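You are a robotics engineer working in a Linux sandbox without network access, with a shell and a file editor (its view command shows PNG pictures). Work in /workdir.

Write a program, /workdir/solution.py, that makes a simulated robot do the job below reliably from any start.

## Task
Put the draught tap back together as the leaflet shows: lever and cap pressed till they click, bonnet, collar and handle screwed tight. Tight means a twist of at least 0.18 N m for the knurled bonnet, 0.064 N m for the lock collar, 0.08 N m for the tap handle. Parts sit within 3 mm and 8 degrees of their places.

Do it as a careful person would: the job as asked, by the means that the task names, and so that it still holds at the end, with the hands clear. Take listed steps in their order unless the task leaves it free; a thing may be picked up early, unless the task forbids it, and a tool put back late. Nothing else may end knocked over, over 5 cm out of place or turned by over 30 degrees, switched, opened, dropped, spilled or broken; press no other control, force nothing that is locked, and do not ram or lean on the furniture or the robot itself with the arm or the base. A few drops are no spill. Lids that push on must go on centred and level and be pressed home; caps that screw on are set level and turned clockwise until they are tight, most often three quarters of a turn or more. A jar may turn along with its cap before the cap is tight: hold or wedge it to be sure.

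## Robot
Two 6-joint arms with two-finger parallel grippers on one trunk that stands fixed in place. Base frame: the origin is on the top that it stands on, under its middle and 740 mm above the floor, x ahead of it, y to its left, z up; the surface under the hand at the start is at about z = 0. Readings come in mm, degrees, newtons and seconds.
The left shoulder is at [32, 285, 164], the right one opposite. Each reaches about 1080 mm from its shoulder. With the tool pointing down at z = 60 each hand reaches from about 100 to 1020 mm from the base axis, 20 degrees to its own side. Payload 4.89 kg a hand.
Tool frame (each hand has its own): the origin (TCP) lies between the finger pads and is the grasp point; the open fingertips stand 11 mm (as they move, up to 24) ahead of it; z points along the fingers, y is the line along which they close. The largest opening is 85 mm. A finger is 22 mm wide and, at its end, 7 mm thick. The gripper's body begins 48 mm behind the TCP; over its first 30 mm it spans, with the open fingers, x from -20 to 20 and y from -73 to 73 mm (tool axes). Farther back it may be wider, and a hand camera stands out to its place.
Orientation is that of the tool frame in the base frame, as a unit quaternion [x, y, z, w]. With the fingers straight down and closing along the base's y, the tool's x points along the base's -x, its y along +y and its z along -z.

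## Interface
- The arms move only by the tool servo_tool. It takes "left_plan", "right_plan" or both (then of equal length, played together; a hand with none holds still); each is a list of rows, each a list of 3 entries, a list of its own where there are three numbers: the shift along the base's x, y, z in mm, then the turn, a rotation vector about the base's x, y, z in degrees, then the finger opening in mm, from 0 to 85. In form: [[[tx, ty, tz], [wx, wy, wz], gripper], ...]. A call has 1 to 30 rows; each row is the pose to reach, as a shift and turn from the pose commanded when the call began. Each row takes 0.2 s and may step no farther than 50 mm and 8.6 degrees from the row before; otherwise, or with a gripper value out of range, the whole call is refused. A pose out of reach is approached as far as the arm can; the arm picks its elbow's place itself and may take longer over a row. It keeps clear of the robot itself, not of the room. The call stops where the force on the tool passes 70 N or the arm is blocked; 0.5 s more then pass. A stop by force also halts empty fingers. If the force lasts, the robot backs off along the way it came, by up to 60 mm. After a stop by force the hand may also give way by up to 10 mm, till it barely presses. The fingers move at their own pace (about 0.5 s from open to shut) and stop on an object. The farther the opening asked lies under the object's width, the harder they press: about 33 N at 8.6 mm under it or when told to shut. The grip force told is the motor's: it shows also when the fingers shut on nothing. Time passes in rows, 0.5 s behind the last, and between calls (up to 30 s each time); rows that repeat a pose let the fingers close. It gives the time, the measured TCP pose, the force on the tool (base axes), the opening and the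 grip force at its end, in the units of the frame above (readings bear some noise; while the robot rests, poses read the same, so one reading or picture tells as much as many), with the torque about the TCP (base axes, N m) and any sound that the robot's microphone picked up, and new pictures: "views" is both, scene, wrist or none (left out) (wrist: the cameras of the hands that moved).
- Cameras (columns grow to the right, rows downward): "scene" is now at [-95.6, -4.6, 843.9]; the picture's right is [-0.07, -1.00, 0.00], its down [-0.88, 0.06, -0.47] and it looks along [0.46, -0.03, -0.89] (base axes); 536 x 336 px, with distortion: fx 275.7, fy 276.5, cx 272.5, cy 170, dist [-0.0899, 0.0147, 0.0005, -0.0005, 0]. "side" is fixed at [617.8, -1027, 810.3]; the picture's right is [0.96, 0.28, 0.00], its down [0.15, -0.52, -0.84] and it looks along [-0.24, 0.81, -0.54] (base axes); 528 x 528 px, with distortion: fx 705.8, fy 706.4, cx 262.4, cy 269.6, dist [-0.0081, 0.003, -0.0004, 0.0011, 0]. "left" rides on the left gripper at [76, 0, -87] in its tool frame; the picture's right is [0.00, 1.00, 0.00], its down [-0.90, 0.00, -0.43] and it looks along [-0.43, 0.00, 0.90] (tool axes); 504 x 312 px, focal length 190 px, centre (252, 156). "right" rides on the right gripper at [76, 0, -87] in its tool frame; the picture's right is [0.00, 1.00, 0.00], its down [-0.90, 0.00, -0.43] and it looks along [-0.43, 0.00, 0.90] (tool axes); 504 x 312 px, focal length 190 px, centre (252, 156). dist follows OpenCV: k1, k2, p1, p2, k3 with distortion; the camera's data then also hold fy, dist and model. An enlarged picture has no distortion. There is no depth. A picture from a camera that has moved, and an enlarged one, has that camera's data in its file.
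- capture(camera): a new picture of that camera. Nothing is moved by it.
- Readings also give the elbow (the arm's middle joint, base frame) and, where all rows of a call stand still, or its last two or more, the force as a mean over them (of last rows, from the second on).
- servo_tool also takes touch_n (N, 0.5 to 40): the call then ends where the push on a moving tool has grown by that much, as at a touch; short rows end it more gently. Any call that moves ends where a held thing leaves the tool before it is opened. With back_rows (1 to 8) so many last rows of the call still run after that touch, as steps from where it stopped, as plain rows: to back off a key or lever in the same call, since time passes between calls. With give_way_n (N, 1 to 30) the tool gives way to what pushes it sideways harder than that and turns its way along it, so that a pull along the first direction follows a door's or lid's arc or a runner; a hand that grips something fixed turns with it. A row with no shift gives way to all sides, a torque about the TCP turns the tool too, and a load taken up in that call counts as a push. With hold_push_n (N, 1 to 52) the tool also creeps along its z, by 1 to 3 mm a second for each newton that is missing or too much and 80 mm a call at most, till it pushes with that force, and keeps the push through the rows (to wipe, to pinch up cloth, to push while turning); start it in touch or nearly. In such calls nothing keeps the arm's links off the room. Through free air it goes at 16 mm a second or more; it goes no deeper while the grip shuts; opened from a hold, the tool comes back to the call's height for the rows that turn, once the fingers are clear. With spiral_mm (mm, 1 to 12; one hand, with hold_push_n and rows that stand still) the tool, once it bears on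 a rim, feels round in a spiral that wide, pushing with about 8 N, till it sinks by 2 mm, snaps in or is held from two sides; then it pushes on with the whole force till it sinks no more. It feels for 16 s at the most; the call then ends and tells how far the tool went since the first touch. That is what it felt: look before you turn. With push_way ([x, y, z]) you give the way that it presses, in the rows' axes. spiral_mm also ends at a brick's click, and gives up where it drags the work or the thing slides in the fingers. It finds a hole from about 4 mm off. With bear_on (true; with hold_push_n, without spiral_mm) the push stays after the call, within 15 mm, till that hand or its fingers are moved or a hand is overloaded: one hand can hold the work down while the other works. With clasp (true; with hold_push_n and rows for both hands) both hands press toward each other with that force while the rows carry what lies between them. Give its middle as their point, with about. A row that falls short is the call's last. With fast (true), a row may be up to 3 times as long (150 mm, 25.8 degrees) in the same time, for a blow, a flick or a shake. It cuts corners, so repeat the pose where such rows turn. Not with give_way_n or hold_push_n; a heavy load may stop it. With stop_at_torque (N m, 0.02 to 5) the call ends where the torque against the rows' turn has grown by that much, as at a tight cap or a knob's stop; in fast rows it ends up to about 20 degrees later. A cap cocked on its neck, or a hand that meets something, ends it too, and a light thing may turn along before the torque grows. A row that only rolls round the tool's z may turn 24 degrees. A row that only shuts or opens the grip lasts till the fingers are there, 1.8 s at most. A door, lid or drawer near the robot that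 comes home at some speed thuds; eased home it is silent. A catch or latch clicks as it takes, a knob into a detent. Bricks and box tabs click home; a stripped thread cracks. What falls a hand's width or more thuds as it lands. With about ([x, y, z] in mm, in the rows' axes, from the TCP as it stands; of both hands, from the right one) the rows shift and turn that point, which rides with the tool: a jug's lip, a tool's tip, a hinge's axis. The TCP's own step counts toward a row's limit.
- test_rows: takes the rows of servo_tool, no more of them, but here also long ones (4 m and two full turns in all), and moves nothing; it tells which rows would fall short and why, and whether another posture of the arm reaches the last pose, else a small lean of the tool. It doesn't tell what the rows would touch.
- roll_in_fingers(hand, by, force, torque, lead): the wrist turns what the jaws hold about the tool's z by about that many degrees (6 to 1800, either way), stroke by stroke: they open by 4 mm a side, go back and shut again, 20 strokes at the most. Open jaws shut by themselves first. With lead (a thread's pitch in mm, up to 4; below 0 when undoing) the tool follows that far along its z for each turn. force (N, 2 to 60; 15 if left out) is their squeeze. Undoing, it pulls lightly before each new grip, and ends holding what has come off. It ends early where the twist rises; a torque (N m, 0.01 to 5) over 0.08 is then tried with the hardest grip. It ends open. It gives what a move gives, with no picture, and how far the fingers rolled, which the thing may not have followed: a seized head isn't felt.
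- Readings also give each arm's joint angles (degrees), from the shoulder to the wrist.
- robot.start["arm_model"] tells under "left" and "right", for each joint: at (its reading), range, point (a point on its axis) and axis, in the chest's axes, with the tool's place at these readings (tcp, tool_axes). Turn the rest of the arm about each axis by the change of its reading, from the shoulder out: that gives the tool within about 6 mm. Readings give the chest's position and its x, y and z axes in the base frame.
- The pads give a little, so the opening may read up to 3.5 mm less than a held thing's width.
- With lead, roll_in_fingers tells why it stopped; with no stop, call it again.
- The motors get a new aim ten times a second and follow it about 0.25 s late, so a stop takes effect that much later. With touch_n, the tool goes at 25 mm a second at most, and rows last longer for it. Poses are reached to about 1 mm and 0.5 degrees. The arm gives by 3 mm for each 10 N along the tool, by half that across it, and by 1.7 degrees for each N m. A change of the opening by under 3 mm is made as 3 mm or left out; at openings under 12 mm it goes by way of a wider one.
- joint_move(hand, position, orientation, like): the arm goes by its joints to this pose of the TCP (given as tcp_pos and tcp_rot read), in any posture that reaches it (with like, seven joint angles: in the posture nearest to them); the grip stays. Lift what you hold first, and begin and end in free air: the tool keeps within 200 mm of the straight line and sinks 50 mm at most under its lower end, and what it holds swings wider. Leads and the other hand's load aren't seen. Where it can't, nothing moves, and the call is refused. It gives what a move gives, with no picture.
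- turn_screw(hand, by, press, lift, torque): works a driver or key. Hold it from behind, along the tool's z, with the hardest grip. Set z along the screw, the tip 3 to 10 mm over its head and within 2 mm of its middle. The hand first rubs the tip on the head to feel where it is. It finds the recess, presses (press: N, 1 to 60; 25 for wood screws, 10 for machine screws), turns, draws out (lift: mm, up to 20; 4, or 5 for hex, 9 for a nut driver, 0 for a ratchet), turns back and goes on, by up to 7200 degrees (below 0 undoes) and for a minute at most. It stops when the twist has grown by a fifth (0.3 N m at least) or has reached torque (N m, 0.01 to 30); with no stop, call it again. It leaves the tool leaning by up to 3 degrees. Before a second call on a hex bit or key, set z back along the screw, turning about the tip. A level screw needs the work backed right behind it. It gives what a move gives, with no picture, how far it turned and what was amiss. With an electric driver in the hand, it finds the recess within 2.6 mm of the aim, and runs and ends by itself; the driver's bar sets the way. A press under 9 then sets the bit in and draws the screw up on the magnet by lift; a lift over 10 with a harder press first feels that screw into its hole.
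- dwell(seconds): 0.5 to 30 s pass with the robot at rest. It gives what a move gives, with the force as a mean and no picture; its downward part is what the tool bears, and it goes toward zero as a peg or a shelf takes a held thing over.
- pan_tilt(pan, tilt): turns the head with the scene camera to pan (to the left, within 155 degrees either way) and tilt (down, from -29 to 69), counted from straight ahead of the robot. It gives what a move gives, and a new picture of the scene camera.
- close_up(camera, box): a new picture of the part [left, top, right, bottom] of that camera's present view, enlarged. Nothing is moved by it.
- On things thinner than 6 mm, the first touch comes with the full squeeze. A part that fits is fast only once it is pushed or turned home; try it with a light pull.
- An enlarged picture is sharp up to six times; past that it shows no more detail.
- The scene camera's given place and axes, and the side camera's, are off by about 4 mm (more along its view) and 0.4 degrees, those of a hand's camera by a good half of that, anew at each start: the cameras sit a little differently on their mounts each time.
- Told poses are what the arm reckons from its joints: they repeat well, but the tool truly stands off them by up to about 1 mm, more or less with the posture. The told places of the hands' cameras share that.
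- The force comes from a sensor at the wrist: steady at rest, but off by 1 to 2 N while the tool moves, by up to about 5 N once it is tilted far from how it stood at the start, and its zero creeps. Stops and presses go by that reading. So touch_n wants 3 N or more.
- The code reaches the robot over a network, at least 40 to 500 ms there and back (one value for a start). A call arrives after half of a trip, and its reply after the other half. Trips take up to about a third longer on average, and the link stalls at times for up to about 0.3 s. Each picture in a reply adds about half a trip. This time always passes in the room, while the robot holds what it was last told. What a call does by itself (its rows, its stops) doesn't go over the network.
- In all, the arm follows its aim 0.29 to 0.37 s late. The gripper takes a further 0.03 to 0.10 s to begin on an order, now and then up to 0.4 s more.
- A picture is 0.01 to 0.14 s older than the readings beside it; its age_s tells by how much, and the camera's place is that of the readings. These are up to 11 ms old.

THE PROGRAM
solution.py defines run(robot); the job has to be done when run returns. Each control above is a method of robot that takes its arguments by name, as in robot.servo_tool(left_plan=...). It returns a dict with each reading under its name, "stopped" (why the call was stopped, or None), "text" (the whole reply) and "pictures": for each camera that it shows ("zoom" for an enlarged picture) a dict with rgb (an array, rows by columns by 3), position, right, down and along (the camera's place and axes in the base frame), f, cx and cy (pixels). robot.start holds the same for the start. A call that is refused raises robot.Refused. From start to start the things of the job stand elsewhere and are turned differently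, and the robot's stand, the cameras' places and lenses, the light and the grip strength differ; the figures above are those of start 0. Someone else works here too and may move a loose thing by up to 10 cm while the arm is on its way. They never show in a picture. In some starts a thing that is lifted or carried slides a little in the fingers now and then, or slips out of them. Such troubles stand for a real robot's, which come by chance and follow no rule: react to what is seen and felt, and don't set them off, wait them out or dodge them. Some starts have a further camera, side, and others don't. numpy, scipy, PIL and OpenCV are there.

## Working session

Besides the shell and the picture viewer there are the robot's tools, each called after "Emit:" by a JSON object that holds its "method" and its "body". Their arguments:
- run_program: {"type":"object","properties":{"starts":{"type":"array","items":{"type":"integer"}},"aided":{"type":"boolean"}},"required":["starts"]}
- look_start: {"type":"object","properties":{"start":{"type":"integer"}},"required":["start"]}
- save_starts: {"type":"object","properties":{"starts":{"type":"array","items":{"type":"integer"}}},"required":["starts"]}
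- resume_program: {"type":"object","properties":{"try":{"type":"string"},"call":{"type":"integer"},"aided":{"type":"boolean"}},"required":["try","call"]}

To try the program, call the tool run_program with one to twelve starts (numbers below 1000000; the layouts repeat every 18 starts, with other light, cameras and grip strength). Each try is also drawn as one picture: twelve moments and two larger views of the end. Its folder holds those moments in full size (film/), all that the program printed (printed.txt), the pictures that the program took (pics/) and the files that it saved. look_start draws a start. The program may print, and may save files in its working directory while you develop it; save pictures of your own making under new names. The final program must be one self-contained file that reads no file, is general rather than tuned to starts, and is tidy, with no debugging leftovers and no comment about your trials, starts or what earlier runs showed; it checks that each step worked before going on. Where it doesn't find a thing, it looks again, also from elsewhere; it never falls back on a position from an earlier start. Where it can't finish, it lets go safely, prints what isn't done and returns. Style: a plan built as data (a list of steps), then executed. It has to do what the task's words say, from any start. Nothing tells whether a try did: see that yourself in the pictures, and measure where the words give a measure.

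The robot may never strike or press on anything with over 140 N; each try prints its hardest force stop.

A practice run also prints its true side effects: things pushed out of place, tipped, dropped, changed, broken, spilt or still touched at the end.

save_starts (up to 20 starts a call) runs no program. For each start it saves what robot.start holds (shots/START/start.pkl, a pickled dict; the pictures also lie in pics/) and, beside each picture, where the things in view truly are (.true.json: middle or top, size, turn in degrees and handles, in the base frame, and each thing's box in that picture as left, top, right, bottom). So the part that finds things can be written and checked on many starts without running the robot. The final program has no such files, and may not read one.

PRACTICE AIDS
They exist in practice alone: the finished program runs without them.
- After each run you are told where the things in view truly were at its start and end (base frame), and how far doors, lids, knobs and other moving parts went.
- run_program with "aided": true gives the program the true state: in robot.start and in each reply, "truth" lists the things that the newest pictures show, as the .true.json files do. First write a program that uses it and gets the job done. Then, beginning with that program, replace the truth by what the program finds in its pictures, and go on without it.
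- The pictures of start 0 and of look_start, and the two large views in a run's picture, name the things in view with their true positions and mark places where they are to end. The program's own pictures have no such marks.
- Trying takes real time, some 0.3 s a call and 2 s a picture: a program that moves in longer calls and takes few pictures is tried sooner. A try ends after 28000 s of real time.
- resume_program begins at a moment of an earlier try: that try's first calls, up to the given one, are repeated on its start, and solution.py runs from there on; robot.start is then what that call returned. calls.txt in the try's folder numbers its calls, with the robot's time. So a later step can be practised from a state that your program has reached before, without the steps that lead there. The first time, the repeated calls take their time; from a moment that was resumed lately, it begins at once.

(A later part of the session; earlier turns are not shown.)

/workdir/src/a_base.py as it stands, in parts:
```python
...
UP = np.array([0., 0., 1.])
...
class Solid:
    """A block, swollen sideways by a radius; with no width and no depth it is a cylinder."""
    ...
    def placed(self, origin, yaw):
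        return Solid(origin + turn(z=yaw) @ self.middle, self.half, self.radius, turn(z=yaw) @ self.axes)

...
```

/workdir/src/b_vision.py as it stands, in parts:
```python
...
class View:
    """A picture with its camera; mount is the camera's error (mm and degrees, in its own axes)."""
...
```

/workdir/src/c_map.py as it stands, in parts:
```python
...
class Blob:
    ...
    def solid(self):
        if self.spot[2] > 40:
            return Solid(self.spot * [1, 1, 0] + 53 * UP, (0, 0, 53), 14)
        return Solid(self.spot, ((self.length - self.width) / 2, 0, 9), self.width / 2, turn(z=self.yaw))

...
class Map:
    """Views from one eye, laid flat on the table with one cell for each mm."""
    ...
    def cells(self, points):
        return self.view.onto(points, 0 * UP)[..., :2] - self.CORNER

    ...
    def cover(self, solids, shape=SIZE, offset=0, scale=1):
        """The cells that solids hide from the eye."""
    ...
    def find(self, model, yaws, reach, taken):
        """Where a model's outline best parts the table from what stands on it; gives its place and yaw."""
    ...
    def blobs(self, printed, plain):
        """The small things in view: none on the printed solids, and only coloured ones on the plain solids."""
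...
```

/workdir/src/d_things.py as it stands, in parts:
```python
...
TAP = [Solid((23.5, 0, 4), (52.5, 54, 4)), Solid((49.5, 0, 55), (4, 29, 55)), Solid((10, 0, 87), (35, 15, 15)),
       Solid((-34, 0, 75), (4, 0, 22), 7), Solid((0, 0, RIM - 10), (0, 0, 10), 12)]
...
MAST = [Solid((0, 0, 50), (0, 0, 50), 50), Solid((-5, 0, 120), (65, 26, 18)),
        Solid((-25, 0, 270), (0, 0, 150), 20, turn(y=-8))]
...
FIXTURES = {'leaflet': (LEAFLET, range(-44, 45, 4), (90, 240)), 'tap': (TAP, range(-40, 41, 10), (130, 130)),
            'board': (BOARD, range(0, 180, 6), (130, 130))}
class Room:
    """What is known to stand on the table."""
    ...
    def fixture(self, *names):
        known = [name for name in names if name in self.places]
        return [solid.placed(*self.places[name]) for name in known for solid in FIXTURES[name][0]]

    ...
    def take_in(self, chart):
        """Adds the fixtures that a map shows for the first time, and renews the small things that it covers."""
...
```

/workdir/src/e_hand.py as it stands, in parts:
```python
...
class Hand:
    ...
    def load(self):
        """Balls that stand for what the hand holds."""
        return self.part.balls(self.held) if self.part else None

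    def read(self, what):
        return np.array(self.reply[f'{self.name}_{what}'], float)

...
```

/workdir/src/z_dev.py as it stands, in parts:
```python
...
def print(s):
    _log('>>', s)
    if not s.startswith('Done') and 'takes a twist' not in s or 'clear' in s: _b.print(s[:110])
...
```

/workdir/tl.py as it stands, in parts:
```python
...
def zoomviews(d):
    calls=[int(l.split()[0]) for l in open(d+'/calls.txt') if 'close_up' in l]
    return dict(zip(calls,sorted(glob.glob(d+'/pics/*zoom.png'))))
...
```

Emit:
{"method": "run_program", "body": {"starts": [224,225,226,227,228,229,230,231,232,233,234,237]}}

```text
start 224: the program ran to its end; ended at 771 s after 392 calls; force stops 0; side effects: none; picture: runs/060_start224/film.png
truly, at the start (base frame, mm): ball seat middle [470.0, -95.0, 5.0], turned 111.0 degrees; bearing cup middle [480.0, -21.0, 5.0], turned 117.0 degrees; ball lever middle [197.0, -58.0, 6.0], turned -90.0 degrees; knurled bonnet middle [332.0, -120.0, 9.0], turned 11.0 degrees; lock collar middle [235.0, 28.0, 5.0], turned 13.0 degrees; tap handle middle [392.0, -276.0, 58.0], turned -123.0 degrees; handle cap middle [312.0, -256.0, 10.0], turned -100.0 degrees; tap leaflet middle [613.0, 58.0, 133.0], turned -90.0 degrees
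truly, at the end (base frame, mm): ball seat middle [325.0, -30.0, 104.0], turned 108.0 degrees; bearing cup middle [325.0, -30.0, 119.0], turned 84.0 degrees; ball lever middle [325.0, -30.0, 122.0], turned -31.0 degrees; knurled bonnet middle [325.0, -30.0, 118.0], turned -140.0 degrees; lock collar middle [325.0, -30.0, 134.0], turned -62.0 degrees; tap handle middle [325.0, -30.0, 186.0], turned -2.0 degrees; handle cap middle [325.0, -30.0, 236.0], turned -105.0 degrees; drying board middle [411.0, -247.0, 14.0], turned -123.0 degrees
bonnet: it slipped out of the fingers; looking for it
Done: move the hands clear.

start 225: the program ran to its end; ended at 809 s after 448 calls; force stops 0; side effects: none; picture: runs/060_start225/film.png
truly, at the start (base frame, mm): ball seat middle [310.0, -151.0, 5.0], turned -109.0 degrees; bearing cup middle [180.0, -105.0, 5.0], turned 61.0 degrees; ball lever middle [293.0, -61.0, 12.0], turned -143.0 degrees; knurled bonnet middle [435.0, 139.0, 9.0], turned -13.0 degrees; lock collar middle [435.0, 70.0, 5.0], turned -21.0 degrees; tap handle middle [464.0, -246.0, 58.0], turned -60.0 degrees; handle cap middle [189.0, 67.0, 10.0], turned -48.0 degrees; tap leaflet middle [617.0, 118.0, 133.0], turned -94.0 degrees; drying board middle [446.0, -215.0, 14.0], turned -60.0 degrees
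truly, at the end (base frame, mm): ball seat middle [325.0, -30.0, 103.0], turned -111.0 degrees; bearing cup middle [325.0, -30.0, 119.0], turned 22.0 degrees; ball lever middle [325.0, -30.0, 122.0], turned -100.0 degrees; knurled bonnet middle [325.0, -30.0, 118.0], turned 144.0 degrees; lock collar middle [325.0, -30.0, 134.0], turned -29.0 degrees; tap handle middle [325.0, -30.0, 186.0], turned -6.0 degrees; handle cap middle [325.0, -30.0, 236.0], turned -48.0 degrees; drying board middle [446.0, -215.0, 14.0], turned -60.0 degrees
bearing cup: the bearing cup is no longer as it was seen; looking again
Done: move the hands clear.

start 226: the program ran to its end; ended at 708 s after 402 calls; force stops 0; side effects: none; picture: runs/060_start226/film.png
truly, at the start (base frame, mm): ball seat middle [185.0, 97.0, 5.0], turned 29.0 degrees; bearing cup middle [236.0, 2.0, 5.0], turned 174.0 degrees; ball lever middle [357.0, 9.0, 6.0], turned -51.0 degrees; knurled bonnet middle [76.0, 230.0, 9.0], turned 130.0 degrees; lock collar middle [216.0, 316.0, 5.0], turned 55.0 degrees; tap handle middle [357.0, -122.0, 58.0], turned -85.0 degrees; handle cap middle [255.0, -213.0, 10.0], turned -61.0 degrees; tap leaflet middle [541.0, 235.0, 133.0], turned -106.0 degrees; drying board middle [354.0, -87.0, 14.0], turned -85.0 degrees
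truly, at the end (base frame, mm): ball seat middle [275.0, 120.0, 104.0], turned 29.0 degrees; bearing cup middle [275.0, 120.0, 119.0], turned 146.0 degrees; ball lever middle [275.0, 120.0, 122.0], turned -134.0 degrees; knurled bonnet middle [275.0, 120.0, 118.0], turned -3.0 degrees; lock collar middle [275.0, 120.0, 134.0], turned 56.0 degrees; tap handle middle [275.0, 120.0, 186.0], turned -32.0 degrees; handle cap middle [275.0, 120.0, 236.0], turned -66.0 degrees; tap leaflet middle [541.0, 235.0, 133.0], turned -106.0 degrees
ball seat: the ball seat is no longer as it was seen; looking again
Done: move the hands clear.

start 227: the program ran to its end; ended at 706 s after 385 calls; force stops 0; side effects: none; picture: runs/060_start227/film.png
truly, at the start (base frame, mm): ball seat middle [223.0, 290.0, 5.0], turned 17.0 degrees; bearing cup middle [311.0, -306.0, 5.0], turned 108.0 degrees; ball lever middle [366.0, 22.0, 6.0], turned 29.0 degrees; knurled bonnet middle [411.0, 155.0, 9.0], turned 113.0 degrees; lock collar middle [411.0, 101.0, 5.0], turned 171.0 degrees; tap handle middle [307.0, -167.0, 58.0], turned -96.0 degrees; handle cap middle [407.0, -44.0, 10.0], turned 101.0 degrees; tap leaflet middle [581.0, 112.0, 133.0], turned -85.0 degrees; drying board middle [310.0, -132.0, 14.0], turned -96.0 degrees
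truly, at the end (base frame, mm): ball seat middle [275.0, 70.0, 103.0], turned 36.0 degrees; bearing cup middle [275.0, 70.0, 119.0], turned 107.0 degrees; ball lever middle [275.0, 70.0, 122.0], turned -106.0 degrees; knurled bonnet middle [275.0, 70.0, 118.0], turned -84.0 degrees; lock collar middle [275.0, 70.0, 134.0], turned 164.0 degrees; tap handle middle [275.0, 70.0, 186.0], turned -47.0 degrees; handle cap middle [275.0, 70.0, 236.0], turned 107.0 degrees; tap leaflet middle [581.0, 112.0, 133.0], turned -85.0 degrees
Done: move the hands clear.

start 228: the program ran to its end; ended at 586 s after 340 calls; force stops 0; side effects: none; picture: runs/060_start228/film.png
truly, at the start (base frame, mm): ball seat middle [385.0, 137.0, 5.0], turned -149.0 degrees; bearing cup middle [440.0, -68.0, 5.0], turned -13.0 degrees; ball lever middle [253.0, -169.0, 6.0], turned -94.0 degrees; knurled bonnet middle [322.0, -53.0, 9.0], turned 100.0 degrees; lock collar middle [178.0, 0.0, 5.0], turned 144.0 degrees; tap handle middle [386.0, -229.0, 58.0], turned -91.0 degrees; handle cap middle [214.0, -109.0, 10.0], turned 21.0 degrees; tap leaflet middle [595.0, 12.0, 133.0], turned -86.0 degrees; drying board middle [386.0, -194.0, 14.0], turned -91.0 degrees
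truly, at the end (base frame, mm): ball seat middle [325.0, 20.0, 104.0], turned -163.0 degrees; bearing cup middle [325.0, 20.0, 119.0], turned -23.0 degrees; ball lever middle [325.0, 20.0, 122.0], turned 35.0 degrees; knurled bonnet middle [325.0, 20.0, 118.0], turned 38.0 degrees; lock collar middle [325.0, 20.0, 134.0], turned 124.0 degrees; tap handle middle [325.0, 20.0, 186.0], turned 37.0 degrees; handle cap middle [325.0, 20.0, 236.0], turned 20.0 degrees; drying board middle [386.0, -194.0, 14.0], turned -91.0 degrees
Done: move the hands clear.

start 229: the program ran to its end; ended at 266 s after 147 calls; force stops 1, the hardest at 76 N; side effects: tap bearing is still touched; picture: runs/060_start229/film.png
truly, at the start (base frame, mm): ball seat middle [274.0, 151.0, 5.0], turned -59.0 degrees; bearing cup middle [256.0, -269.0, 5.0], turned -82.0 degrees; ball lever middle [151.0, -98.0, 6.0], turned -92.0 degrees; knurled bonnet middle [404.0, -3.0, 9.0], turned -70.0 degrees; lock collar middle [397.0, 198.0, 5.0], turned -31.0 degrees; tap handle middle [376.0, -262.0, 58.0], turned -77.0 degrees; handle cap middle [321.0, 84.0, 10.0], turned 0.0 degrees; tap leaflet middle [566.0, 80.0, 133.0], turned -98.0 degrees; drying board middle [368.0, -228.0, 14.0], turned -77.0 degrees
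truly, at the end (base frame, mm): ball seat middle [275.0, -30.0, 103.0], turned -64.0 degrees; bearing cup middle [445.0, -401.0, 378.0], turned -27.0 degrees; ball lever middle [275.0, -30.0, 123.0], turned 134.0 degrees; knurled bonnet middle [404.0, -3.0, 9.0], turned -70.0 degrees; lock collar middle [397.0, 198.0, 5.0], turned -31.0 degrees; tap handle middle [380.0, -260.0, 58.0], turned -80.0 degrees; handle cap middle [321.0, 84.0, 10.0], turned 0.0 degrees; drying board middle [374.0, -225.0, 14.0], turned -80.0 degrees
bearing cup: the right arm was held up on its way; trying again
bearing cup: the right arm was held up on its way; trying again
bearing cup: the right arm was held up on its way; trying again
Stopped: the right arm was held up on its way. Not done: put on the bearing cup; screw on the bonnet; screw on

start 230: the program ran to its end; ended at 598 s after 334 calls; force stops 0; side effects: none; picture: runs/060_start230/film.png
truly, at the start (base frame, mm): ball seat middle [439.0, 30.0, 5.0], turned 138.0 degrees; bearing cup middle [354.0, -133.0, 5.0], turned 26.0 degrees; ball lever middle [344.0, -251.0, 16.0], turned -58.0 degrees; knurled bonnet middle [237.0, 1.0, 9.0], turned -139.0 degrees; lock collar middle [445.0, 90.0, 5.0], turned -139.0 degrees; tap handle middle [317.0, -282.0, 58.0], turned -100.0 degrees; handle cap middle [309.0, -133.0, 10.0], turned -163.0 degrees; tap leaflet middle [585.0, -9.0, 133.0], turned -92.0 degrees
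truly, at the end (base frame, mm): ball seat middle [325.0, -30.0, 103.0], turned 136.0 degrees; bearing cup middle [325.0, -30.0, 119.0], turned 30.0 degrees; ball lever middle [325.0, -30.0, 122.0], turned 153.0 degrees; knurled bonnet middle [325.0, -30.0, 118.0], turned -154.0 degrees; lock collar middle [325.0, -30.0, 134.0], turned -151.0 degrees; tap handle middle [325.0, -30.0, 186.0], turned -49.0 degrees; handle cap middle [325.0, -30.0, 236.0], turned -153.0 degrees; drying board middle [323.0, -247.0, 14.0], turned -100.0 degrees
Done: move the hands clear.

start 231: the program ran to its end; ended at 717 s after 356 calls; force stops 0; side effects: none; picture: runs/060_start231/film.png
truly, at the start (base frame, mm): ball seat middle [370.0, 54.0, 5.0], turned -28.0 degrees; bearing cup middle [243.0, 68.0, 5.0], turned -21.0 degrees; ball lever middle [222.0, 132.0, 6.0], turned -152.0 degrees; knurled bonnet middle [47.0, 97.0, 9.0], turned -170.0 degrees; lock collar middle [372.0, 167.0, 5.0], turned 63.0 degrees; tap handle middle [290.0, -250.0, 58.0], turned -82.0 degrees; handle cap middle [140.0, -44.0, 10.0], turned -99.0 degrees; tap leaflet middle [537.0, 62.0, 133.0], turned -93.0 degrees; drying board middle [286.0, -215.0, 14.0], turned -82.0 degrees
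truly, at the end (base frame, mm): ball seat middle [225.0, -30.0, 103.0], turned -29.0 degrees; bearing cup middle [226.0, -30.0, 119.0], turned -46.0 degrees; ball lever middle [225.0, -30.0, 122.0], turned 36.0 degrees; knurled bonnet middle [225.0, -30.0, 118.0], turned -110.0 degrees; lock collar middle [225.0, -30.0, 134.0], turned -5.0 degrees; tap handle middle [225.0, -30.0, 186.0], turned -20.0 degrees; handle cap middle [225.0, -30.0, 236.0], turned -96.0 degrees
Done: move the hands clear.

start 232: the program ran to its end; ended at 769 s after 382 calls; force stops 0; side effects: none; picture: runs/060_start232/film.png
truly, at the start (base frame, mm): ball seat middle [272.0, 210.0, 5.0], turned 16.0 degrees; bearing cup middle [423.0, -155.0, 5.0], turned -108.0 degrees; ball lever middle [183.0, -1.0, 6.0], turned 39.0 degrees; knurled bonnet middle [164.0, 195.0, 9.0], turned 62.0 degrees; lock collar middle [214.0, 414.0, 5.0], turned 174.0 degrees; tap handle middle [242.0, -152.0, 58.0], turned -92.0 degrees; handle cap middle [347.0, 22.0, 10.0], turned 23.0 degrees; tap leaflet middle [535.0, 127.0, 133.0], turned -85.0 degrees
truly, at the end (base frame, mm): ball seat middle [225.0, 70.0, 103.0], turned 2.0 degrees; bearing cup middle [225.0, 70.0, 119.0], turned -103.0 degrees; ball lever middle [225.0, 70.0, 122.0], turned 115.0 degrees; knurled bonnet middle [225.0, 70.0, 118.0], turned -173.0 degrees; lock collar middle [225.0, 70.0, 134.0], turned 180.0 degrees; tap handle middle [225.0, 70.0, 186.0], turned -41.0 degrees; handle cap middle [225.0, 70.0, 236.0], turned 22.0 degrees; tap leaflet middle [535.0, 127.0, 133.0], turned -85.0 degrees
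Done: move the hands clear.

start 233: the program ran to its end; ended at 631 s after 384 calls; force stops 0; side effects: none; picture: runs/060_start233/film.png
truly, at the start (base frame, mm): ball seat middle [107.0, -2.0, 5.0], turned 156.0 degrees; bearing cup middle [390.0, -151.0, 5.0], turned -157.0 degrees; ball lever middle [475.0, -319.0, 6.0], turned -118.0 degrees; knurled bonnet middle [462.0, -86.0, 9.0], turned 11.0 degrees; lock collar middle [325.0, 22.0, 5.0], turned -34.0 degrees; tap handle middle [359.0, -368.0, 58.0], turned -62.0 degrees; handle cap middle [326.0, -195.0, 10.0], turned -103.0 degrees; tap leaflet middle [635.0, -61.0, 133.0], turned -90.0 degrees; drying board middle [343.0, -337.0, 14.0], turned -62.0 degrees
truly, at the end (base frame, mm): ball seat middle [325.0, -80.0, 103.0], turned -176.0 degrees; bearing cup middle [325.0, -80.0, 119.0], turned -172.0 degrees; ball lever middle [325.0, -80.0, 122.0], turned -106.0 degrees; knurled bonnet middle [325.0, -80.0, 118.0], turned 124.0 degrees; lock collar middle [325.0, -80.0, 134.0], turned -40.0 degrees; tap handle middle [325.0, -80.0, 186.0], turned 99.0 degrees; handle cap middle [325.0, -80.0, 236.0], turned -100.0 degrees; drying board middle [343.0, -337.0, 14.0], turned -62.0 degrees
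Done: move the hands clear.

start 234: the program ran to its end; ended at 652 s after 360 calls; force stops 0; side effects: none; picture: runs/060_start234/film.png
truly, at the start (base frame, mm): ball seat middle [161.0, 24.0, 5.0], turned -77.0 degrees; bearing cup middle [277.0, -256.0, 5.0], turned -169.0 degrees; ball lever middle [352.0, -132.0, 6.0], turned -60.0 degrees; knurled bonnet middle [400.0, 40.0, 9.0], turned -94.0 degrees; lock collar middle [475.0, 87.0, 5.0], turned -102.0 degrees; tap handle middle [525.0, -263.0, 58.0], turned -52.0 degrees; handle cap middle [157.0, -164.0, 10.0], turned -43.0 degrees; tap leaflet middle [618.0, 79.0, 133.0], turned -95.0 degrees; drying board middle [503.0, -235.0, 14.0], turned -52.0 degrees
truly, at the end (base frame, mm): ball seat middle [325.0, -30.0, 104.0], turned -80.0 degrees; bearing cup middle [325.0, -30.0, 119.0], turned 157.0 degrees; ball lever middle [325.0, -30.0, 122.0], turned 118.0 degrees; knurled bonnet middle [325.0, -30.0, 118.0], turned -18.0 degrees; lock collar middle [325.0, -30.0, 134.0], turned 8.0 degrees; tap handle middle [325.0, -30.0, 186.0], turned 18.0 degrees; handle cap middle [325.0, -30.0, 236.0], turned -49.0 degrees; drying board middle [503.0, -235.0, 14.0], turned -52.0 degrees
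Done: move the hands clear.

start 237: the program ran to its end; ended at 622 s after 354 calls; force stops 0; side effects: none; picture: runs/060_start237/film.png
truly, at the start (base frame, mm): ball seat middle [179.0, 209.0, 5.0], turned 141.0 degrees; bearing cup middle [188.0, -27.0, 5.0], turned -35.0 degrees; ball lever middle [264.0, 142.0, 6.0], turned -87.0 degrees; knurled bonnet middle [-30.0, 160.0, 9.0], turned 137.0 degrees; lock collar middle [324.0, 216.0, 5.0], turned -63.0 degrees; tap handle middle [214.0, -172.0, 58.0], turned -72.0 degrees; handle cap middle [49.0, -115.0, 10.0], turned -50.0 degrees; tap leaflet middle [523.0, 142.0, 133.0], turned -94.0 degrees
truly, at the end (base frame, mm): ball seat middle [225.0, 70.0, 103.0], turned 53.0 degrees; bearing cup middle [225.0, 71.0, 119.0], turned -66.0 degrees; ball lever middle [225.0, 70.0, 122.0], turned 33.0 degrees; knurled bonnet middle [225.0, 70.0, 118.0], turned -1.0 degrees; lock collar middle [225.0, 70.0, 134.0], turned -78.0 degrees; tap handle middle [225.0, 70.0, 186.0], turned -21.0 degrees; handle cap middle [225.0, 70.0, 236.0], turned -54.0 degrees; tap leaflet middle [523.0, 142.0, 133.0], turned -94.0 degrees
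Done: move the hands clear.
```

```bash
cd /workdir && head -3 runs/060_start229/log.txt | cut -c1-250; grep -A40 "pick_out bearing cup" runs/060_start229/log.txt | cut -c1-260; tail -32 runs/060_start229/calls.txt | tr '\n' ';'
```

```text
[9 t7] survey {'leaflet': (array([484.5,  98.5]), np.float64(-8.0)), 'tap': (array([280.5, -25.5]), np.float64(0.0)), 'board': (array([-37.5, 614.5]), np.float64(0.0))} 6
[9 t7] >> Done: find the tap.
[32 t53] neck left [275.25 -30.44 119.1 ] mount [-1.66 -1.86 -1.27 -0.05  0.18 -0.08]
[124 t231] pick_out bearing cup [ 256.73 -266.62   -0.4 ] 28 mid [ 256.01 -268.92    5.33] slant 0.5 yaw 102 score 0.63
[126 t235]    grip cost 1032 room 12.4
[127 t235] pin_down mid [ 255.89 -269.04    3.88] slant 0.0 yaw 112 score 0.62
[131 t242] took right yaw -75 lean -15 [ 6.46  0.   26.65] F [-0.8 -0.2  0.1] Tz 0.00 w 17.2 gf 37.0
[134 t247] >> bearing cup: the right arm was held up on its way; trying again
[137 t251] >> bearing cup: the right arm was held up on its way; trying again
[140 t254] >> bearing cup: the right arm was held up on its way; trying again
[143 t258] >> Stopped: the right arm was held up on its way. Not done: put on the bearing cup; screw on the bonnet; screw on the lock collar; screw on the handle; press on the cap; move the hands clear.
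[145 t260]    ! servo_tool stopped in row 4 (right hand): the force on the tool passed its limit at 76 N (the readings are from after the stop); the commanded pose is now the measured one
[147 t266] real 201 s, cpu 19 s
116 219.2 s servo_tool;117 220.5 s servo_tool;118 222.7 s servo_tool;119 223.0 s test_rows;120 225.7 s servo_tool;121 226.0 s close_up;122 227.1 s test_rows;123 230.9 s servo_tool;124 231.2 s close_up;125 232.4 s test_rows;126 235.0 s servo_tool;127 235.3 s close_up;128 236.9 s servo_tool;129 239.0 s servo_tool;130 240.4 s servo_tool;131 242.3 s servo_tool;132 243.2 s test_rows;133 245.3 s servo_tool;134 246.7 s servo_tool;135 247.4 s test_rows;136 249.2 s servo_tool;137 250.6 s servo_tool;138 251.3 s test_rows;139 253.1 s servo_tool;140 254.4 s servo_tool;141 255.1 s test_rows;142 256.9 s servo_tool;143 258.2 s servo_tool;144 259.0 s test_rows;145 260.5 s servo_tool;146 260.8 s test_rows;147 265.8 s servo_tool;
```

View /workdir/runs/060_start229/film.png

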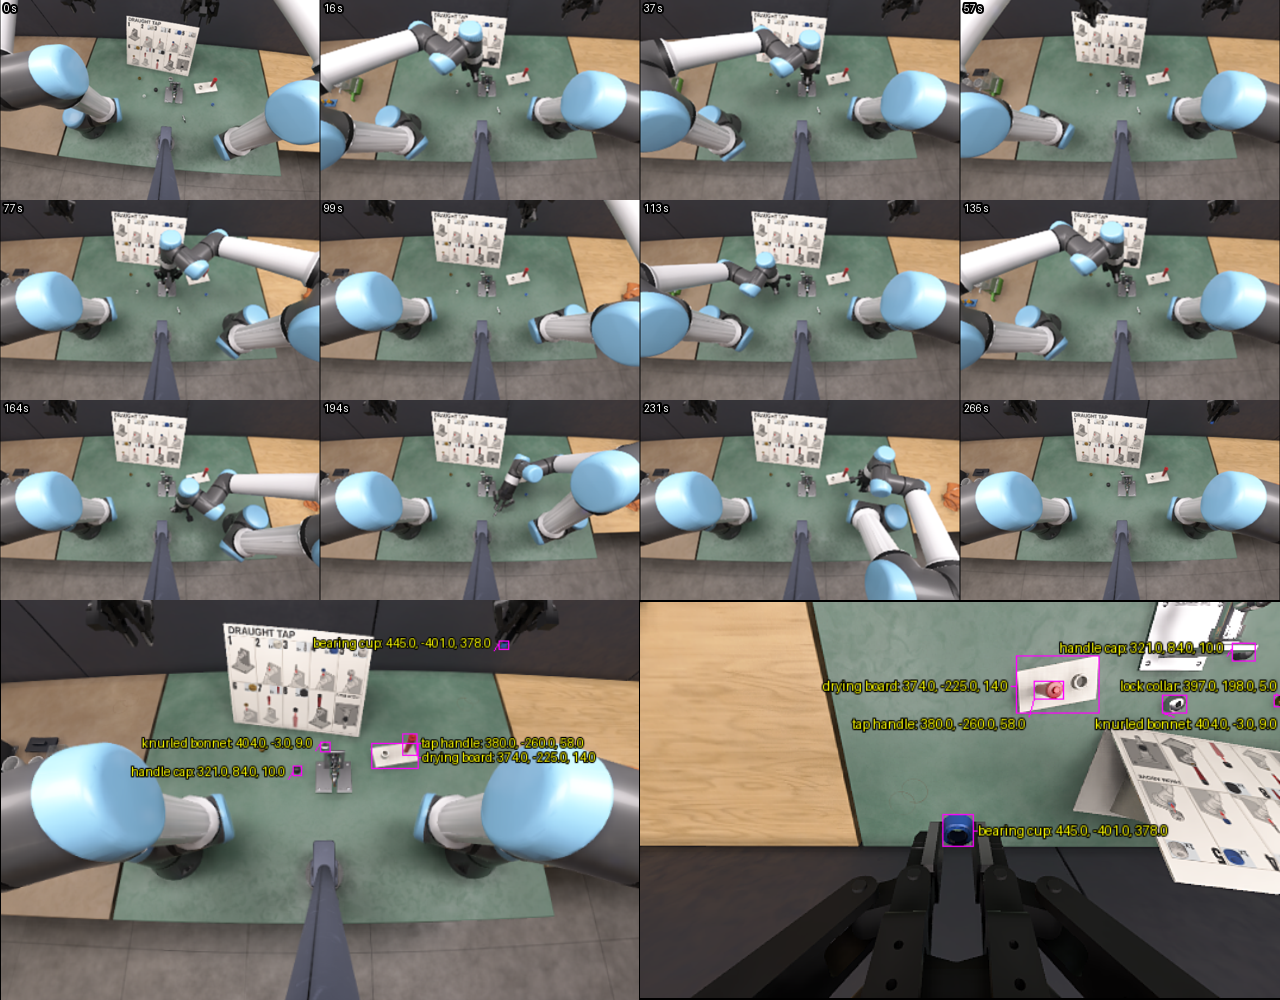

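```bash
cd /workdir && cat src/c_map.py; cat tl.py
```

```text
# ---------------------------------------------------------------- mapping the table

def tints(pixels, ground):
    """Which pixels have which tint, given the colour of the table."""
    r, g, b = np.moveaxis(pixels + np.float32(4), -1, 0)
    light, grey = (r + g + b) / (np.sum(ground) + 12), np.maximum(r, b) < 1.4 * np.minimum(r, b)
    yellow = np.where(light > 1.4, np.minimum(r, g) > 1.25 * b, (r > 1.7 * b) & (g > 1.4 * b) & (r > g))
    return {'blue': (b > 1.7 * r) & (b > 1.25 * g), 'yellow': yellow, 'red': r > 1.8 * g,
            'white': grey & ~yellow & (light > 1.1), 'black': grey & (light < .65)}


@dataclass
class Blob:
    """Something small that stands out from the table."""
    spot: np.ndarray
    yaw: float
    length: float
    width: float
    cut: bool
    tints: dict

    def at(self, point):
        """Whether it lies at a point."""
        return np.hypot(*(point - self.spot)[:2]) < 10 + min(self.length, 50) / 2

    def solid(self):
        if self.spot[2] > 40:
            return Solid(self.spot * [1, 1, 0] + 53 * UP, (0, 0, 53), 14)
        return Solid(self.spot, ((self.length - self.width) / 2, 0, 9), self.width / 2, turn(z=self.yaw))

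    def likeness(self, part):
        """How much it looks like a part, by tint and size; cut says that some of it may be hidden."""
        t = self.tints
        chrome = 1 - t['blue'] - t['yellow'] - t['red'] - 5 * max(0, t['white'] - .55, t['black'] - .6)
        off = (np.array([self.length, self.width]) - part.looks) / (.3 * np.array(part.looks) + 3)
        off = np.maximum(off, 0) if self.cut else off
        return t.get(part.tint, chrome) / (1 + off @ off) * (.5 if self.cut and self.length < .7 * part.looks[0] else 1)


class Map:
    """Views from one eye, laid flat on the table with one cell for each mm."""
    CORNER, SIZE = np.array([-120., -620.]), (880, 1240)

    def __init__(self, views):
        self.view = views[0]
        cells = np.dstack([*np.indices(self.SIZE) + self.CORNER[:, None, None], np.zeros(self.SIZE)])
        self.rgb, self.seen = np.zeros((*self.SIZE, 3), np.uint8), np.zeros(self.SIZE, bool)
        for view in views:
            seen = view.sees(cells)
            self.rgb[seen] = view.sample(cells)[seen]
            self.seen |= seen
        r, g, b = np.log(cv2.GaussianBlur(self.rgb.astype(np.float32), (0, 0), 1.2) + 12).transpose(2, 0, 1)
        green, warm = g - (r + b) / 2, r - b
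        table = self.seen & (green > .07)
        off = np.hypot((green - np.median(green[table])) / .12, (warm - np.median(warm[table])) / .4)
        self.foreign, self.ground = np.clip(2.5 * off - 1, 0, 1) * self.seen, np.median(self.rgb[table], axis=0)
        self.far = np.percentile(np.nonzero(table)[0], 99.5) + self.CORNER[0]

    def cells(self, points):
        return self.view.onto(points, 0 * UP)[..., :2] - self.CORNER

    def bare(self, point):
        """Whether the bare table shows all round a point."""
        row, col = np.maximum(self.cells(point).astype(int), 12)
        box = np.s_[row - 12:row + 12, col - 12:col + 12]
        return self.seen[box].sum() == 24 * 24 and self.foreign[box].mean() < .05

    def cover(self, solids, shape=SIZE, offset=0, scale=1):
        """The cells that solids hide from the eye."""
        mask = np.zeros(shape, np.uint8)
        for solid in solids:
            corners = solid.corners()
            corners[:, 2] = np.minimum(corners[:, 2], self.view.eye[2] - 60)
            hull = cv2.convexHull(((self.cells(corners) + offset)[:, ::-1] * 4 / scale).astype(np.int32))
            cv2.fillConvexPoly(mask, hull, 1, shift=2)
        return mask

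    def find(self, model, yaws, reach, taken):
        """Where a model's outline best parts the table from what stands on it; gives its place and yaw."""
        origin, near = np.r_[self.CORNER + np.array(self.SIZE) / 2, 0], np.inf
        for scale in (4, 2):
            foreign = cv2.resize(self.foreign, None, fx=1 / scale, fy=1 / scale, interpolation=cv2.INTER_AREA)
            spots = np.dstack(np.indices(foreign.shape)) * scale + self.CORNER + (scale - 1) / 2
            allowed = np.linalg.norm(spots - origin[:2], axis=2) < near
            allowed &= self.cover(taken, foreign.shape, scale=scale) == 0
            n, band, tries = np.array(reach) // scale, np.ones((7, 7), np.uint8), []
            for yaw in yaws:
                solids = [solid.placed(origin, yaw) for solid in model]
                mask = self.cover(solids, tuple(2 * n + 1), n * scale - self.cells(origin), scale)
                inner, outer = mask - cv2.erode(mask, band), cv2.dilate(mask, band) - mask
                kernel = (inner / inner.sum() - outer / outer.sum()).astype(np.float32)
                score = cv2.filter2D(foreign, -1, kernel) * allowed
                tries.append((score.max(), yaw, *spots[np.unravel_index(score.argmax(), score.shape)]))
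            score, yaw, *place = max(tries)
            origin, near, yaws = np.array([*place, 0.]), 25, yaw + np.arange(-5, 5.5)
        return (origin, yaw) if score > .5 else None

    def blobs(self, printed, plain):
        """The small things in view: none on the printed solids, and only coloured ones on the plain solids."""
        grow = np.ones((11, 11), np.uint8)
        blind = cv2.dilate(self.cover(printed) | ~self.seen, grow) > 0
        covered = blind | (cv2.dilate(self.cover(plain), grow) > 0)
        colours = tints(self.rgb, self.ground)
        coloured = (colours['blue'] | colours['yellow'] | colours['red']) & ~blind
        mask = ((self.foreign > .85) & ~covered | coloured).astype(np.uint8)
        mask = cv2.morphologyEx(mask, cv2.MORPH_CLOSE, grow[:3, :3])
        _, labels, stats, middles = cv2.connectedComponentsWithStats(mask)
        found = []
        for i, (col, row, w, h, area) in enumerate(stats):
            box = np.s_[max(0, row - 9):row + h + 9, max(0, col - 9):col + w + 9]
            own, table = labels[box] == i, (self.foreign[box] < .5) & self.seen[box]
            if i == 0 or not 50 < area < 5000 or not table.any():
                continue
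            _, sides, angle = cv2.minAreaRect(np.argwhere(own).astype(np.float32))
            ground = np.median(self.rgb[box][table], axis=0)
            shares = {tint: pixels.mean() for tint, pixels in tints(self.rgb[box][own], ground).items()}
            spot = self.view.onto(np.r_[middles[i][::-1] + self.CORNER, 0], UP * (64 if shares['red'] > .5 else 9))
            cut = cv2.dilate(covered[box].astype(np.uint8), grow[:3, :3])[own].any()
            if max(sides) < (200 if shares['red'] > .5 else 80):
                found.append(Blob(spot, angle + 90 * (sides[1] > sides[0]), max(sides), min(sides), cut, shares))
        return found


import glob,re,sys,os,pickle,json
for f in 'a_base b_vision c_map d_things e_hand f_sight g_job'.split(): exec(open(f'src/{f}.py').read())
from geo import load
np.set_printoptions(precision=2,suppress=True,linewidth=200)
PARTS={p.name:p for p in (SEAT,LEVER,CUP,BONNET,COLLAR,HANDLE,CAP)}
def nums(s): return [float(x) for x in re.findall(r'-?\d+\.?\d*',s)]
def logof(d): return open(d+'/log.txt' if os.path.exists(d+'/log.txt') else d+'/printed.txt').read().splitlines()
def zoomviews(d):
    calls=[int(l.split()[0]) for l in open(d+'/calls.txt') if 'close_up' in l]
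    return dict(zip(calls,sorted(glob.glob(d+'/pics/*zoom.png'))))
def run_info(d):
    L=logof(d); M={l.split()[3]:np.array(nums(l.split('mount')[1])) for l in L if ' neck ' in l and 'mount' in l}
    N={l.split()[3]:np.array(nums(l.split('mount')[0].split(l.split()[3])[1])) for l in L if ' neck ' in l and 'mount' in l}
    return L,M,N
```

```bash
cd /workdir && cat > t60.py <<'E'
exec(open("tl.py").read())
d=sys.argv[1]; z=zoomviews(d); c=sorted(z)
m=Map([View(load(z[k])) for k in c[:4]]); room=Room(); room.take_in(m); print(room.places, m.far)
im=np.hstack([m.rgb[::-1,::-1,::-1], np.dstack([(m.foreign[::-1,::-1]*255).astype(np.uint8)]*3)])
cv2.imwrite('v/a.png',cv2.resize(im,None,fx=.55,fy=.55,interpolation=cv2.INTER_AREA))
E
python t60.py runs/060_start229
```

```text
{'leaflet': (array([484.5,  98.5,   0. ]), np.float64(-8.0)), 'tap': (array([280.5, -25.5,   0. ]), np.float64(0.0)), 'board': (array([-37.5, 614.5,   0. ]), np.float64(0.0))} 737.0
```

View /workdir/v/a.png

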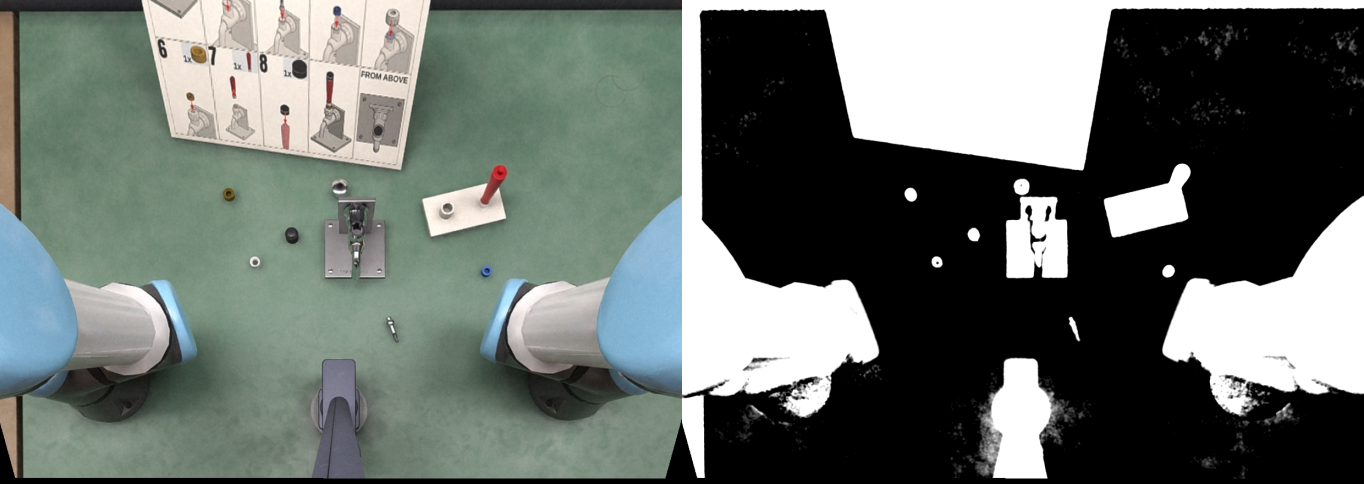

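```bash
cd /workdir && cat > t61.py <<'E'
exec(open("tl.py").read())
from multiprocessing import Pool
def scores(m, model, yaws, reach, taken, border, fill):
    scale=4; origin=np.r_[m.CORNER+np.array(m.SIZE)/2,0]
    foreign=cv2.resize((m.foreign+fill*~m.seen).astype(np.float32),None,fx=1/scale,fy=1/scale,interpolation=cv2.INTER_AREA)
    spots=np.dstack(np.indices(foreign.shape))*scale+m.CORNER+1.5
    allowed=m.cover(taken,foreign.shape,scale=scale)==0
    n,band=np.array(reach)//scale,np.ones((7,7),np.uint8); best=0
    for yaw in yaws:
        mask=m.cover([s.placed(origin,yaw) for s in model],tuple(2*n+1),n*scale-m.cells(origin),scale)
        inner,outer=mask-cv2.erode(mask,band),cv2.dilate(mask,band)-mask
        best=np.maximum(best,cv2.filter2D(foreign,-1,(inner/inner.sum()-outer/outer.sum()).astype(np.float32),borderType=border)*allowed)
    p=spots[np.unravel_index(best.argmax(),best.shape)]
    rest=best*(np.linalg.norm(spots-p,axis=2)>70); q=spots[np.unravel_index(rest.argmax(),best.shape)]
    return best.max(),p,rest.max(),q
def one(d):
    cv2.setNumThreads(1)
    try:
        z=zoomviews(d); c=sorted(z); m=Map([View(load(z[k])) for k in c[:4]])
    except Exception as e: return None
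    room=Room(); out=[]
    for name,(model,yaws,reach) in FIXTURES.items():
        taken=MAST+room.fixture(*FIXTURES)
        out.append([scores(m,model,yaws,reach,taken,b,f) for b,f in ((cv2.BORDER_REFLECT_101,0),(cv2.BORDER_REPLICATE,0),(cv2.BORDER_REPLICATE,.5))])
        pl=m.find(model,yaws,reach,taken)
        if pl: room.places[name]=pl
    return d,out
ds={}
for d in sorted(glob.glob('runs/0[4-6]*_start*')):
    if not d.startswith(('runs/053','runs/054')): ds[int(d.split('start')[1])]=d
R=[r for r in Pool(6).map(one,list(ds.values())) if r]
print(len(R))
for i,name in enumerate(FIXTURES):
    for j,v in enumerate(('old','replicate','replicate+fill')):
        a=np.array([(o[i][j][0],o[i][j][2]) for _,o in R]); k=np.argsort(a[:,0]-a[:,1])[:3]
        print(name,v,'best min %.2f med %.2f'%(a[:,0].min(),np.median(a[:,0])),'rival max %.2f'%a[:,1].max(),[(R[x][0][5:],*a[x].round(2).tolist(),R[x][1][i][j][3].round().tolist()) for x in k])
E
OMP_NUM_THREADS=1 timeout 560 python t61.py
```

```text
78
leaflet old best min 0.73 med 0.82 rival max 0.79 [('059_start220', 0.7599999904632568, 0.75, [-102.0, -378.0]), ('044_start56', 0.75, 0.7300000190734863, [-102.0, 382.0]), ('050_start204', 0.7799999713897705, 0.7599999904632568, [550.0, -34.0])]
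leaflet replicate best min 0.73 med 0.82 rival max 0.80 [('044_start56', 0.75, 0.7400000095367432, [-102.0, 382.0]), ('050_start207', 0.7799999713897705, 0.7699999809265137, [-102.0, 382.0]), ('049_start68', 0.7599999904632568, 0.75, [-102.0, 382.0])]
leaflet replicate+fill best min 0.68 med 0.82 rival max 0.65 [('057_start213', 0.7900000214576721, 0.6499999761581421, [698.0, -406.0]), ('060_start229', 0.8100000023841858, 0.6499999761581421, [750.0, -402.0]), ('059_start95', 0.6800000071525574, 0.5199999809265137, [42.0, 566.0])]
tap old best min 0.55 med 0.72 rival max 0.55 [('045_start64', 0.550000011920929, 0.550000011920929, [274.0, 118.0]), ('050_start208', 0.5699999928474426, 0.550000011920929, [270.0, 122.0]), ('047_start100', 0.5699999928474426, 0.5400000214576721, [-82.0, -534.0])]
tap replicate best min 0.55 med 0.72 rival max 0.55 [('045_start64', 0.550000011920929, 0.550000011920929, [274.0, 118.0]), ('050_start208', 0.5699999928474426, 0.550000011920929, [270.0, 122.0]), ('047_start100', 0.5699999928474426, 0.5400000214576721, [-82.0, -534.0])]
tap replicate+fill best min 0.55 med 0.72 rival max 0.47 [('045_start64', 0.550000011920929, 0.44999998807907104, [122.0, 318.0]), ('050_start208', 0.550000011920929, 0.44999998807907104, [118.0, 322.0]), ('047_start93', 0.550000011920929, 0.44999998807907104, [114.0, 326.0])]
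board old best min 0.68 med 0.77 rival max 0.75 [('060_start229', 0.7599999904632568, 0.75, [378.0, -222.0]), ('050_start210', 0.6800000071525574, 0.6499999761581421, [-118.0, 522.0]), ('059_start95', 0.7400000095367432, 0.6800000071525574, [466.0, -618.0])]
board replicate best min 0.68 med 0.77 rival max 0.54 [('050_start210', 0.6800000071525574, 0.5400000214576721, [154.0, -318.0]), ('045_start64', 0.699999988079071, 0.5400000214576721, [318.0, 134.0]), ('060_start228', 0.699999988079071, 0.5400000214576721, [158.0, -318.0])]
board replicate+fill best min 0.68 med 0.77 rival max 0.54 [('050_start210', 0.6800000071525574, 0.5400000214576721, [154.0, -318.0]), ('045_start64', 0.699999988079071, 0.5400000214576721, [318.0, 134.0]), ('060_start228', 0.699999988079071, 0.5400000214576721, [158.0, -318.0])]
```

```bash
cd /workdir && cat > t62.py <<'E'
exec(open("tl.py").read())
rows=[]
for d in ('runs/050_start208','runs/045_start64','runs/047_start93','runs/060_start229'):
    z=zoomviews(d); c=sorted(z); L=None
    m=Map([View(load(z[k])) for k in c[:4]])
    o={'208':(275,120),'t64':(275,120),'t93':(225,70),'229':(275,-30)}[d[-3:]]
    r,cc=(np.array(o)-m.CORNER).astype(int); box=np.s_[r-70:r+140,cc-105:cc+105]
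    cov=m.cover([s.placed(np.array([*o,0.]),0) for s in TAP]); edge=cov-cv2.erode(cov,np.ones((3,3),np.uint8))
    f=np.dstack([(m.foreign*255).astype(np.uint8)]*3); f[edge>0]=(0,0,255)
    rows.append(np.vstack([m.rgb[box][::-1,::-1,::-1], f[box][::-1,::-1]]))
cv2.imwrite('v/a.png',cv2.resize(np.hstack(rows),None,fx=1.3,fy=1.3))
E
python t62.py
```

```text
(no output)
```

View /workdir/v/a.png

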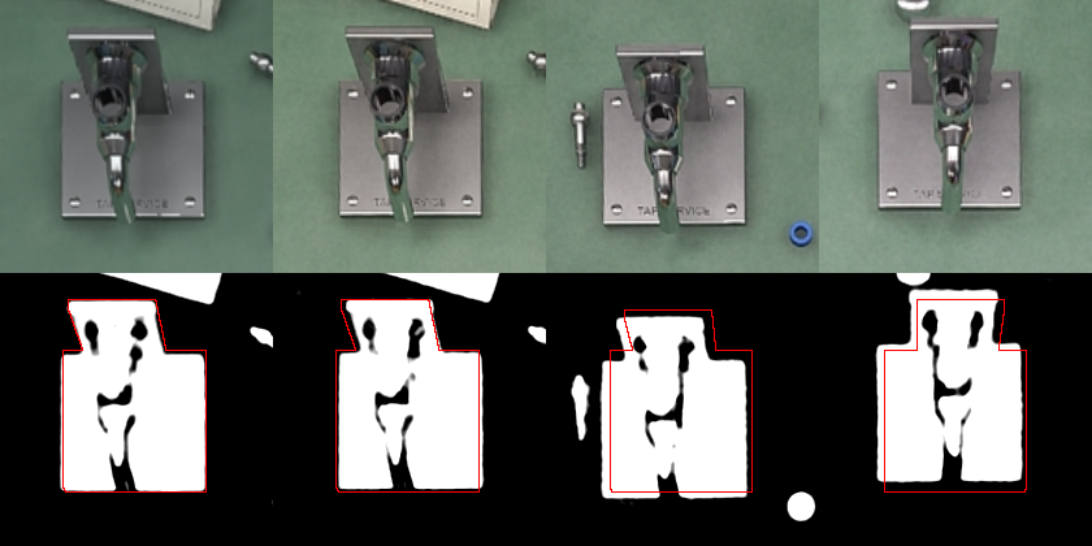

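```bash
cd /workdir && python - <<'E'
s=open('src/c_map.py').read()
a=s.index("    def find(self"); b=s.index("    def blobs(self")
s=s[:a]+'''    def parting(self, model, yaws, reach, taken, origin, near, scale):
        """The score, yaw and place, near an origin, at which a model's outline best parts a thing from the table."""
        foreign = np.where(self.seen, self.foreign, .5).astype(np.float32)
        foreign = cv2.resize(foreign, None, fx=1 / scale, fy=1 / scale, interpolation=cv2.INTER_AREA)
        spots = np.dstack(np.indices(foreign.shape)) * scale + self.CORNER + (scale - 1) / 2
        allowed = np.linalg.norm(spots - origin[:2], axis=2) < near
        allowed &= self.cover(taken, foreign.shape, scale=scale) == 0
        n, band, tries = np.array(reach) // scale, np.ones((7, 7), np.uint8), []
        for yaw in yaws:
            solids = [solid.placed(origin, yaw) for solid in model]
            mask = self.cover(solids, tuple(2 * n + 1), n * scale - self.cells(origin), scale)
            inner, outer = mask - cv2.erode(mask, band), cv2.dilate(mask, band) - mask
            kernel = (inner / inner.sum() - outer / outer.sum()).astype(np.float32)
            score = cv2.filter2D(foreign, -1, kernel, borderType=cv2.BORDER_REPLICATE) * allowed
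            tries.append((score.max(), yaw, np.r_[spots[np.unravel_index(score.argmax(), score.shape)], 0]))
        return max(tries, key=lambda one: one[0])

    def find(self, model, yaws, reach, taken):
        """The place and yaw of a model: the best of three rough guesses, each looked into closely."""
        middle, guessed, fits = np.r_[self.CORNER + np.array(self.SIZE) / 2, 0], [], []
        for _ in range(3):
            _, yaw, place = self.parting(model, yaws, reach, taken + guessed, middle, np.inf, 4)
            guessed.append(Solid(place, (0, 0, 1), 70))
            fits.append(self.parting(model, yaw + np.arange(-5, 5.5), reach, taken, place, 25, 2))
        score, yaw, place = max(fits, key=lambda one: one[0])
        return (place, yaw) if score > .55 else None

'''+s[b:]
open('src/c_map.py','w').write(s)
E
cat > t63.py <<'E'
exec(open("tl.py").read())
from multiprocessing import Pool
import time
def one(d):
    cv2.setNumThreads(1)
    z=zoomviews(d); c=sorted(z); m=Map([View(load(z[k])) for k in c[:4]]); log=[]
    p=m.parting
    def q(*a):
        r=p(*a)
        if a[-1]==2: log.append(r)
        return r
    m.parting=q; room=Room(); t=time.process_time(); room.take_in(m)
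    return d,log,room.places,time.process_time()-t
ds={}
for d in sorted(glob.glob('runs/0[3-6]*_start*')):
    if not d.startswith(('runs/053','runs/054')) and int(d[5:8])>=39: ds[int(d.split('start')[1])]=d
R=Pool(6).map(one,list(ds.values()))
print(len(R),'cpu',np.mean([r[3] for r in R]))
for i,name in enumerate(FIXTURES):
    a=[]
    for d,log,pl,_ in R:
        f=sorted(log[3*i:3*i+3],key=lambda r:-r[0]); rv=[r for r in f[1:] if np.linalg.norm(r[2]-f[0][2])>50] or [(0,0,0*UP)]
        a.append((float(f[0][0]),float(rv[0][0]),d[5:],rv[0][2][:2].tolist()))
    print(name,'best min %.2f med %.2f'%(min(x[0] for x in a),np.median([x[0] for x in a])),'rival max %.2f'%max(x[1] for x in a),[(round(x[0],2),round(x[1],2),*x[2:]) for x in sorted(a,key=lambda x:x[0]-x[1])[:3]])
    sp=[]
    for lay in range(18):
        P=np.array([np.r_[pl[name][0][:2],np.cos(np.radians(2*pl[name][1]))*28,np.sin(np.radians(2*pl[name][1]))*28] for d,_,pl,_ in R if int(d.split('start')[1])%18==lay and name in pl]); sp.append(np.ptp(P,axis=0).max())
    print('  spread per layout',np.round(sp),'missing',sum(name not in r[2] for r in R))
E
OMP_NUM_THREADS=1 timeout 570 python t63.py
```

```text
80 cpu 3.0127445503874997
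leaflet best min 0.71 med 0.85 rival max 0.67 [(0.73, 0.63, '050_start208', [736.5, -223.5]), (0.74, 0.64, '060_start226', [738.5, -239.5]), (0.76, 0.64, '050_start211', [754.5, -519.5])]
  spread per layout [10. 12.  8. 20.  8. 12.  6. 20. 16. 12. 12. 22. 14. 18. 18. 18.  6.  8.] missing 0
tap best min 0.56 med 0.77 rival max 0.31 [(0.56, 0.28, '045_start64', [120.5, 314.5]), (0.72, 0.31, '047_start102', [118.5, -313.5]), (0.71, 0.3, '059_start54', [120.5, 314.5])]
  spread per layout [10. 10. 10. 16.  8. 12.  4. 16. 16. 10. 10. 20. 10. 18. 16. 18.  4.  6.] missing 0
board best min 0.60 med 0.75 rival max 0.45 [(0.6, 0.44, '050_start210', [154.5, -315.5]), (0.63, 0.45, '045_start64', [168.5, 312.5]), (0.64, 0.45, '047_start102', [164.5, -309.5])]
  spread per layout [14. 10.  6. 14. 10. 14.  2. 16. 16. 12. 12. 20. 12. 18. 18. 18.  4.  8.] missing 0
```

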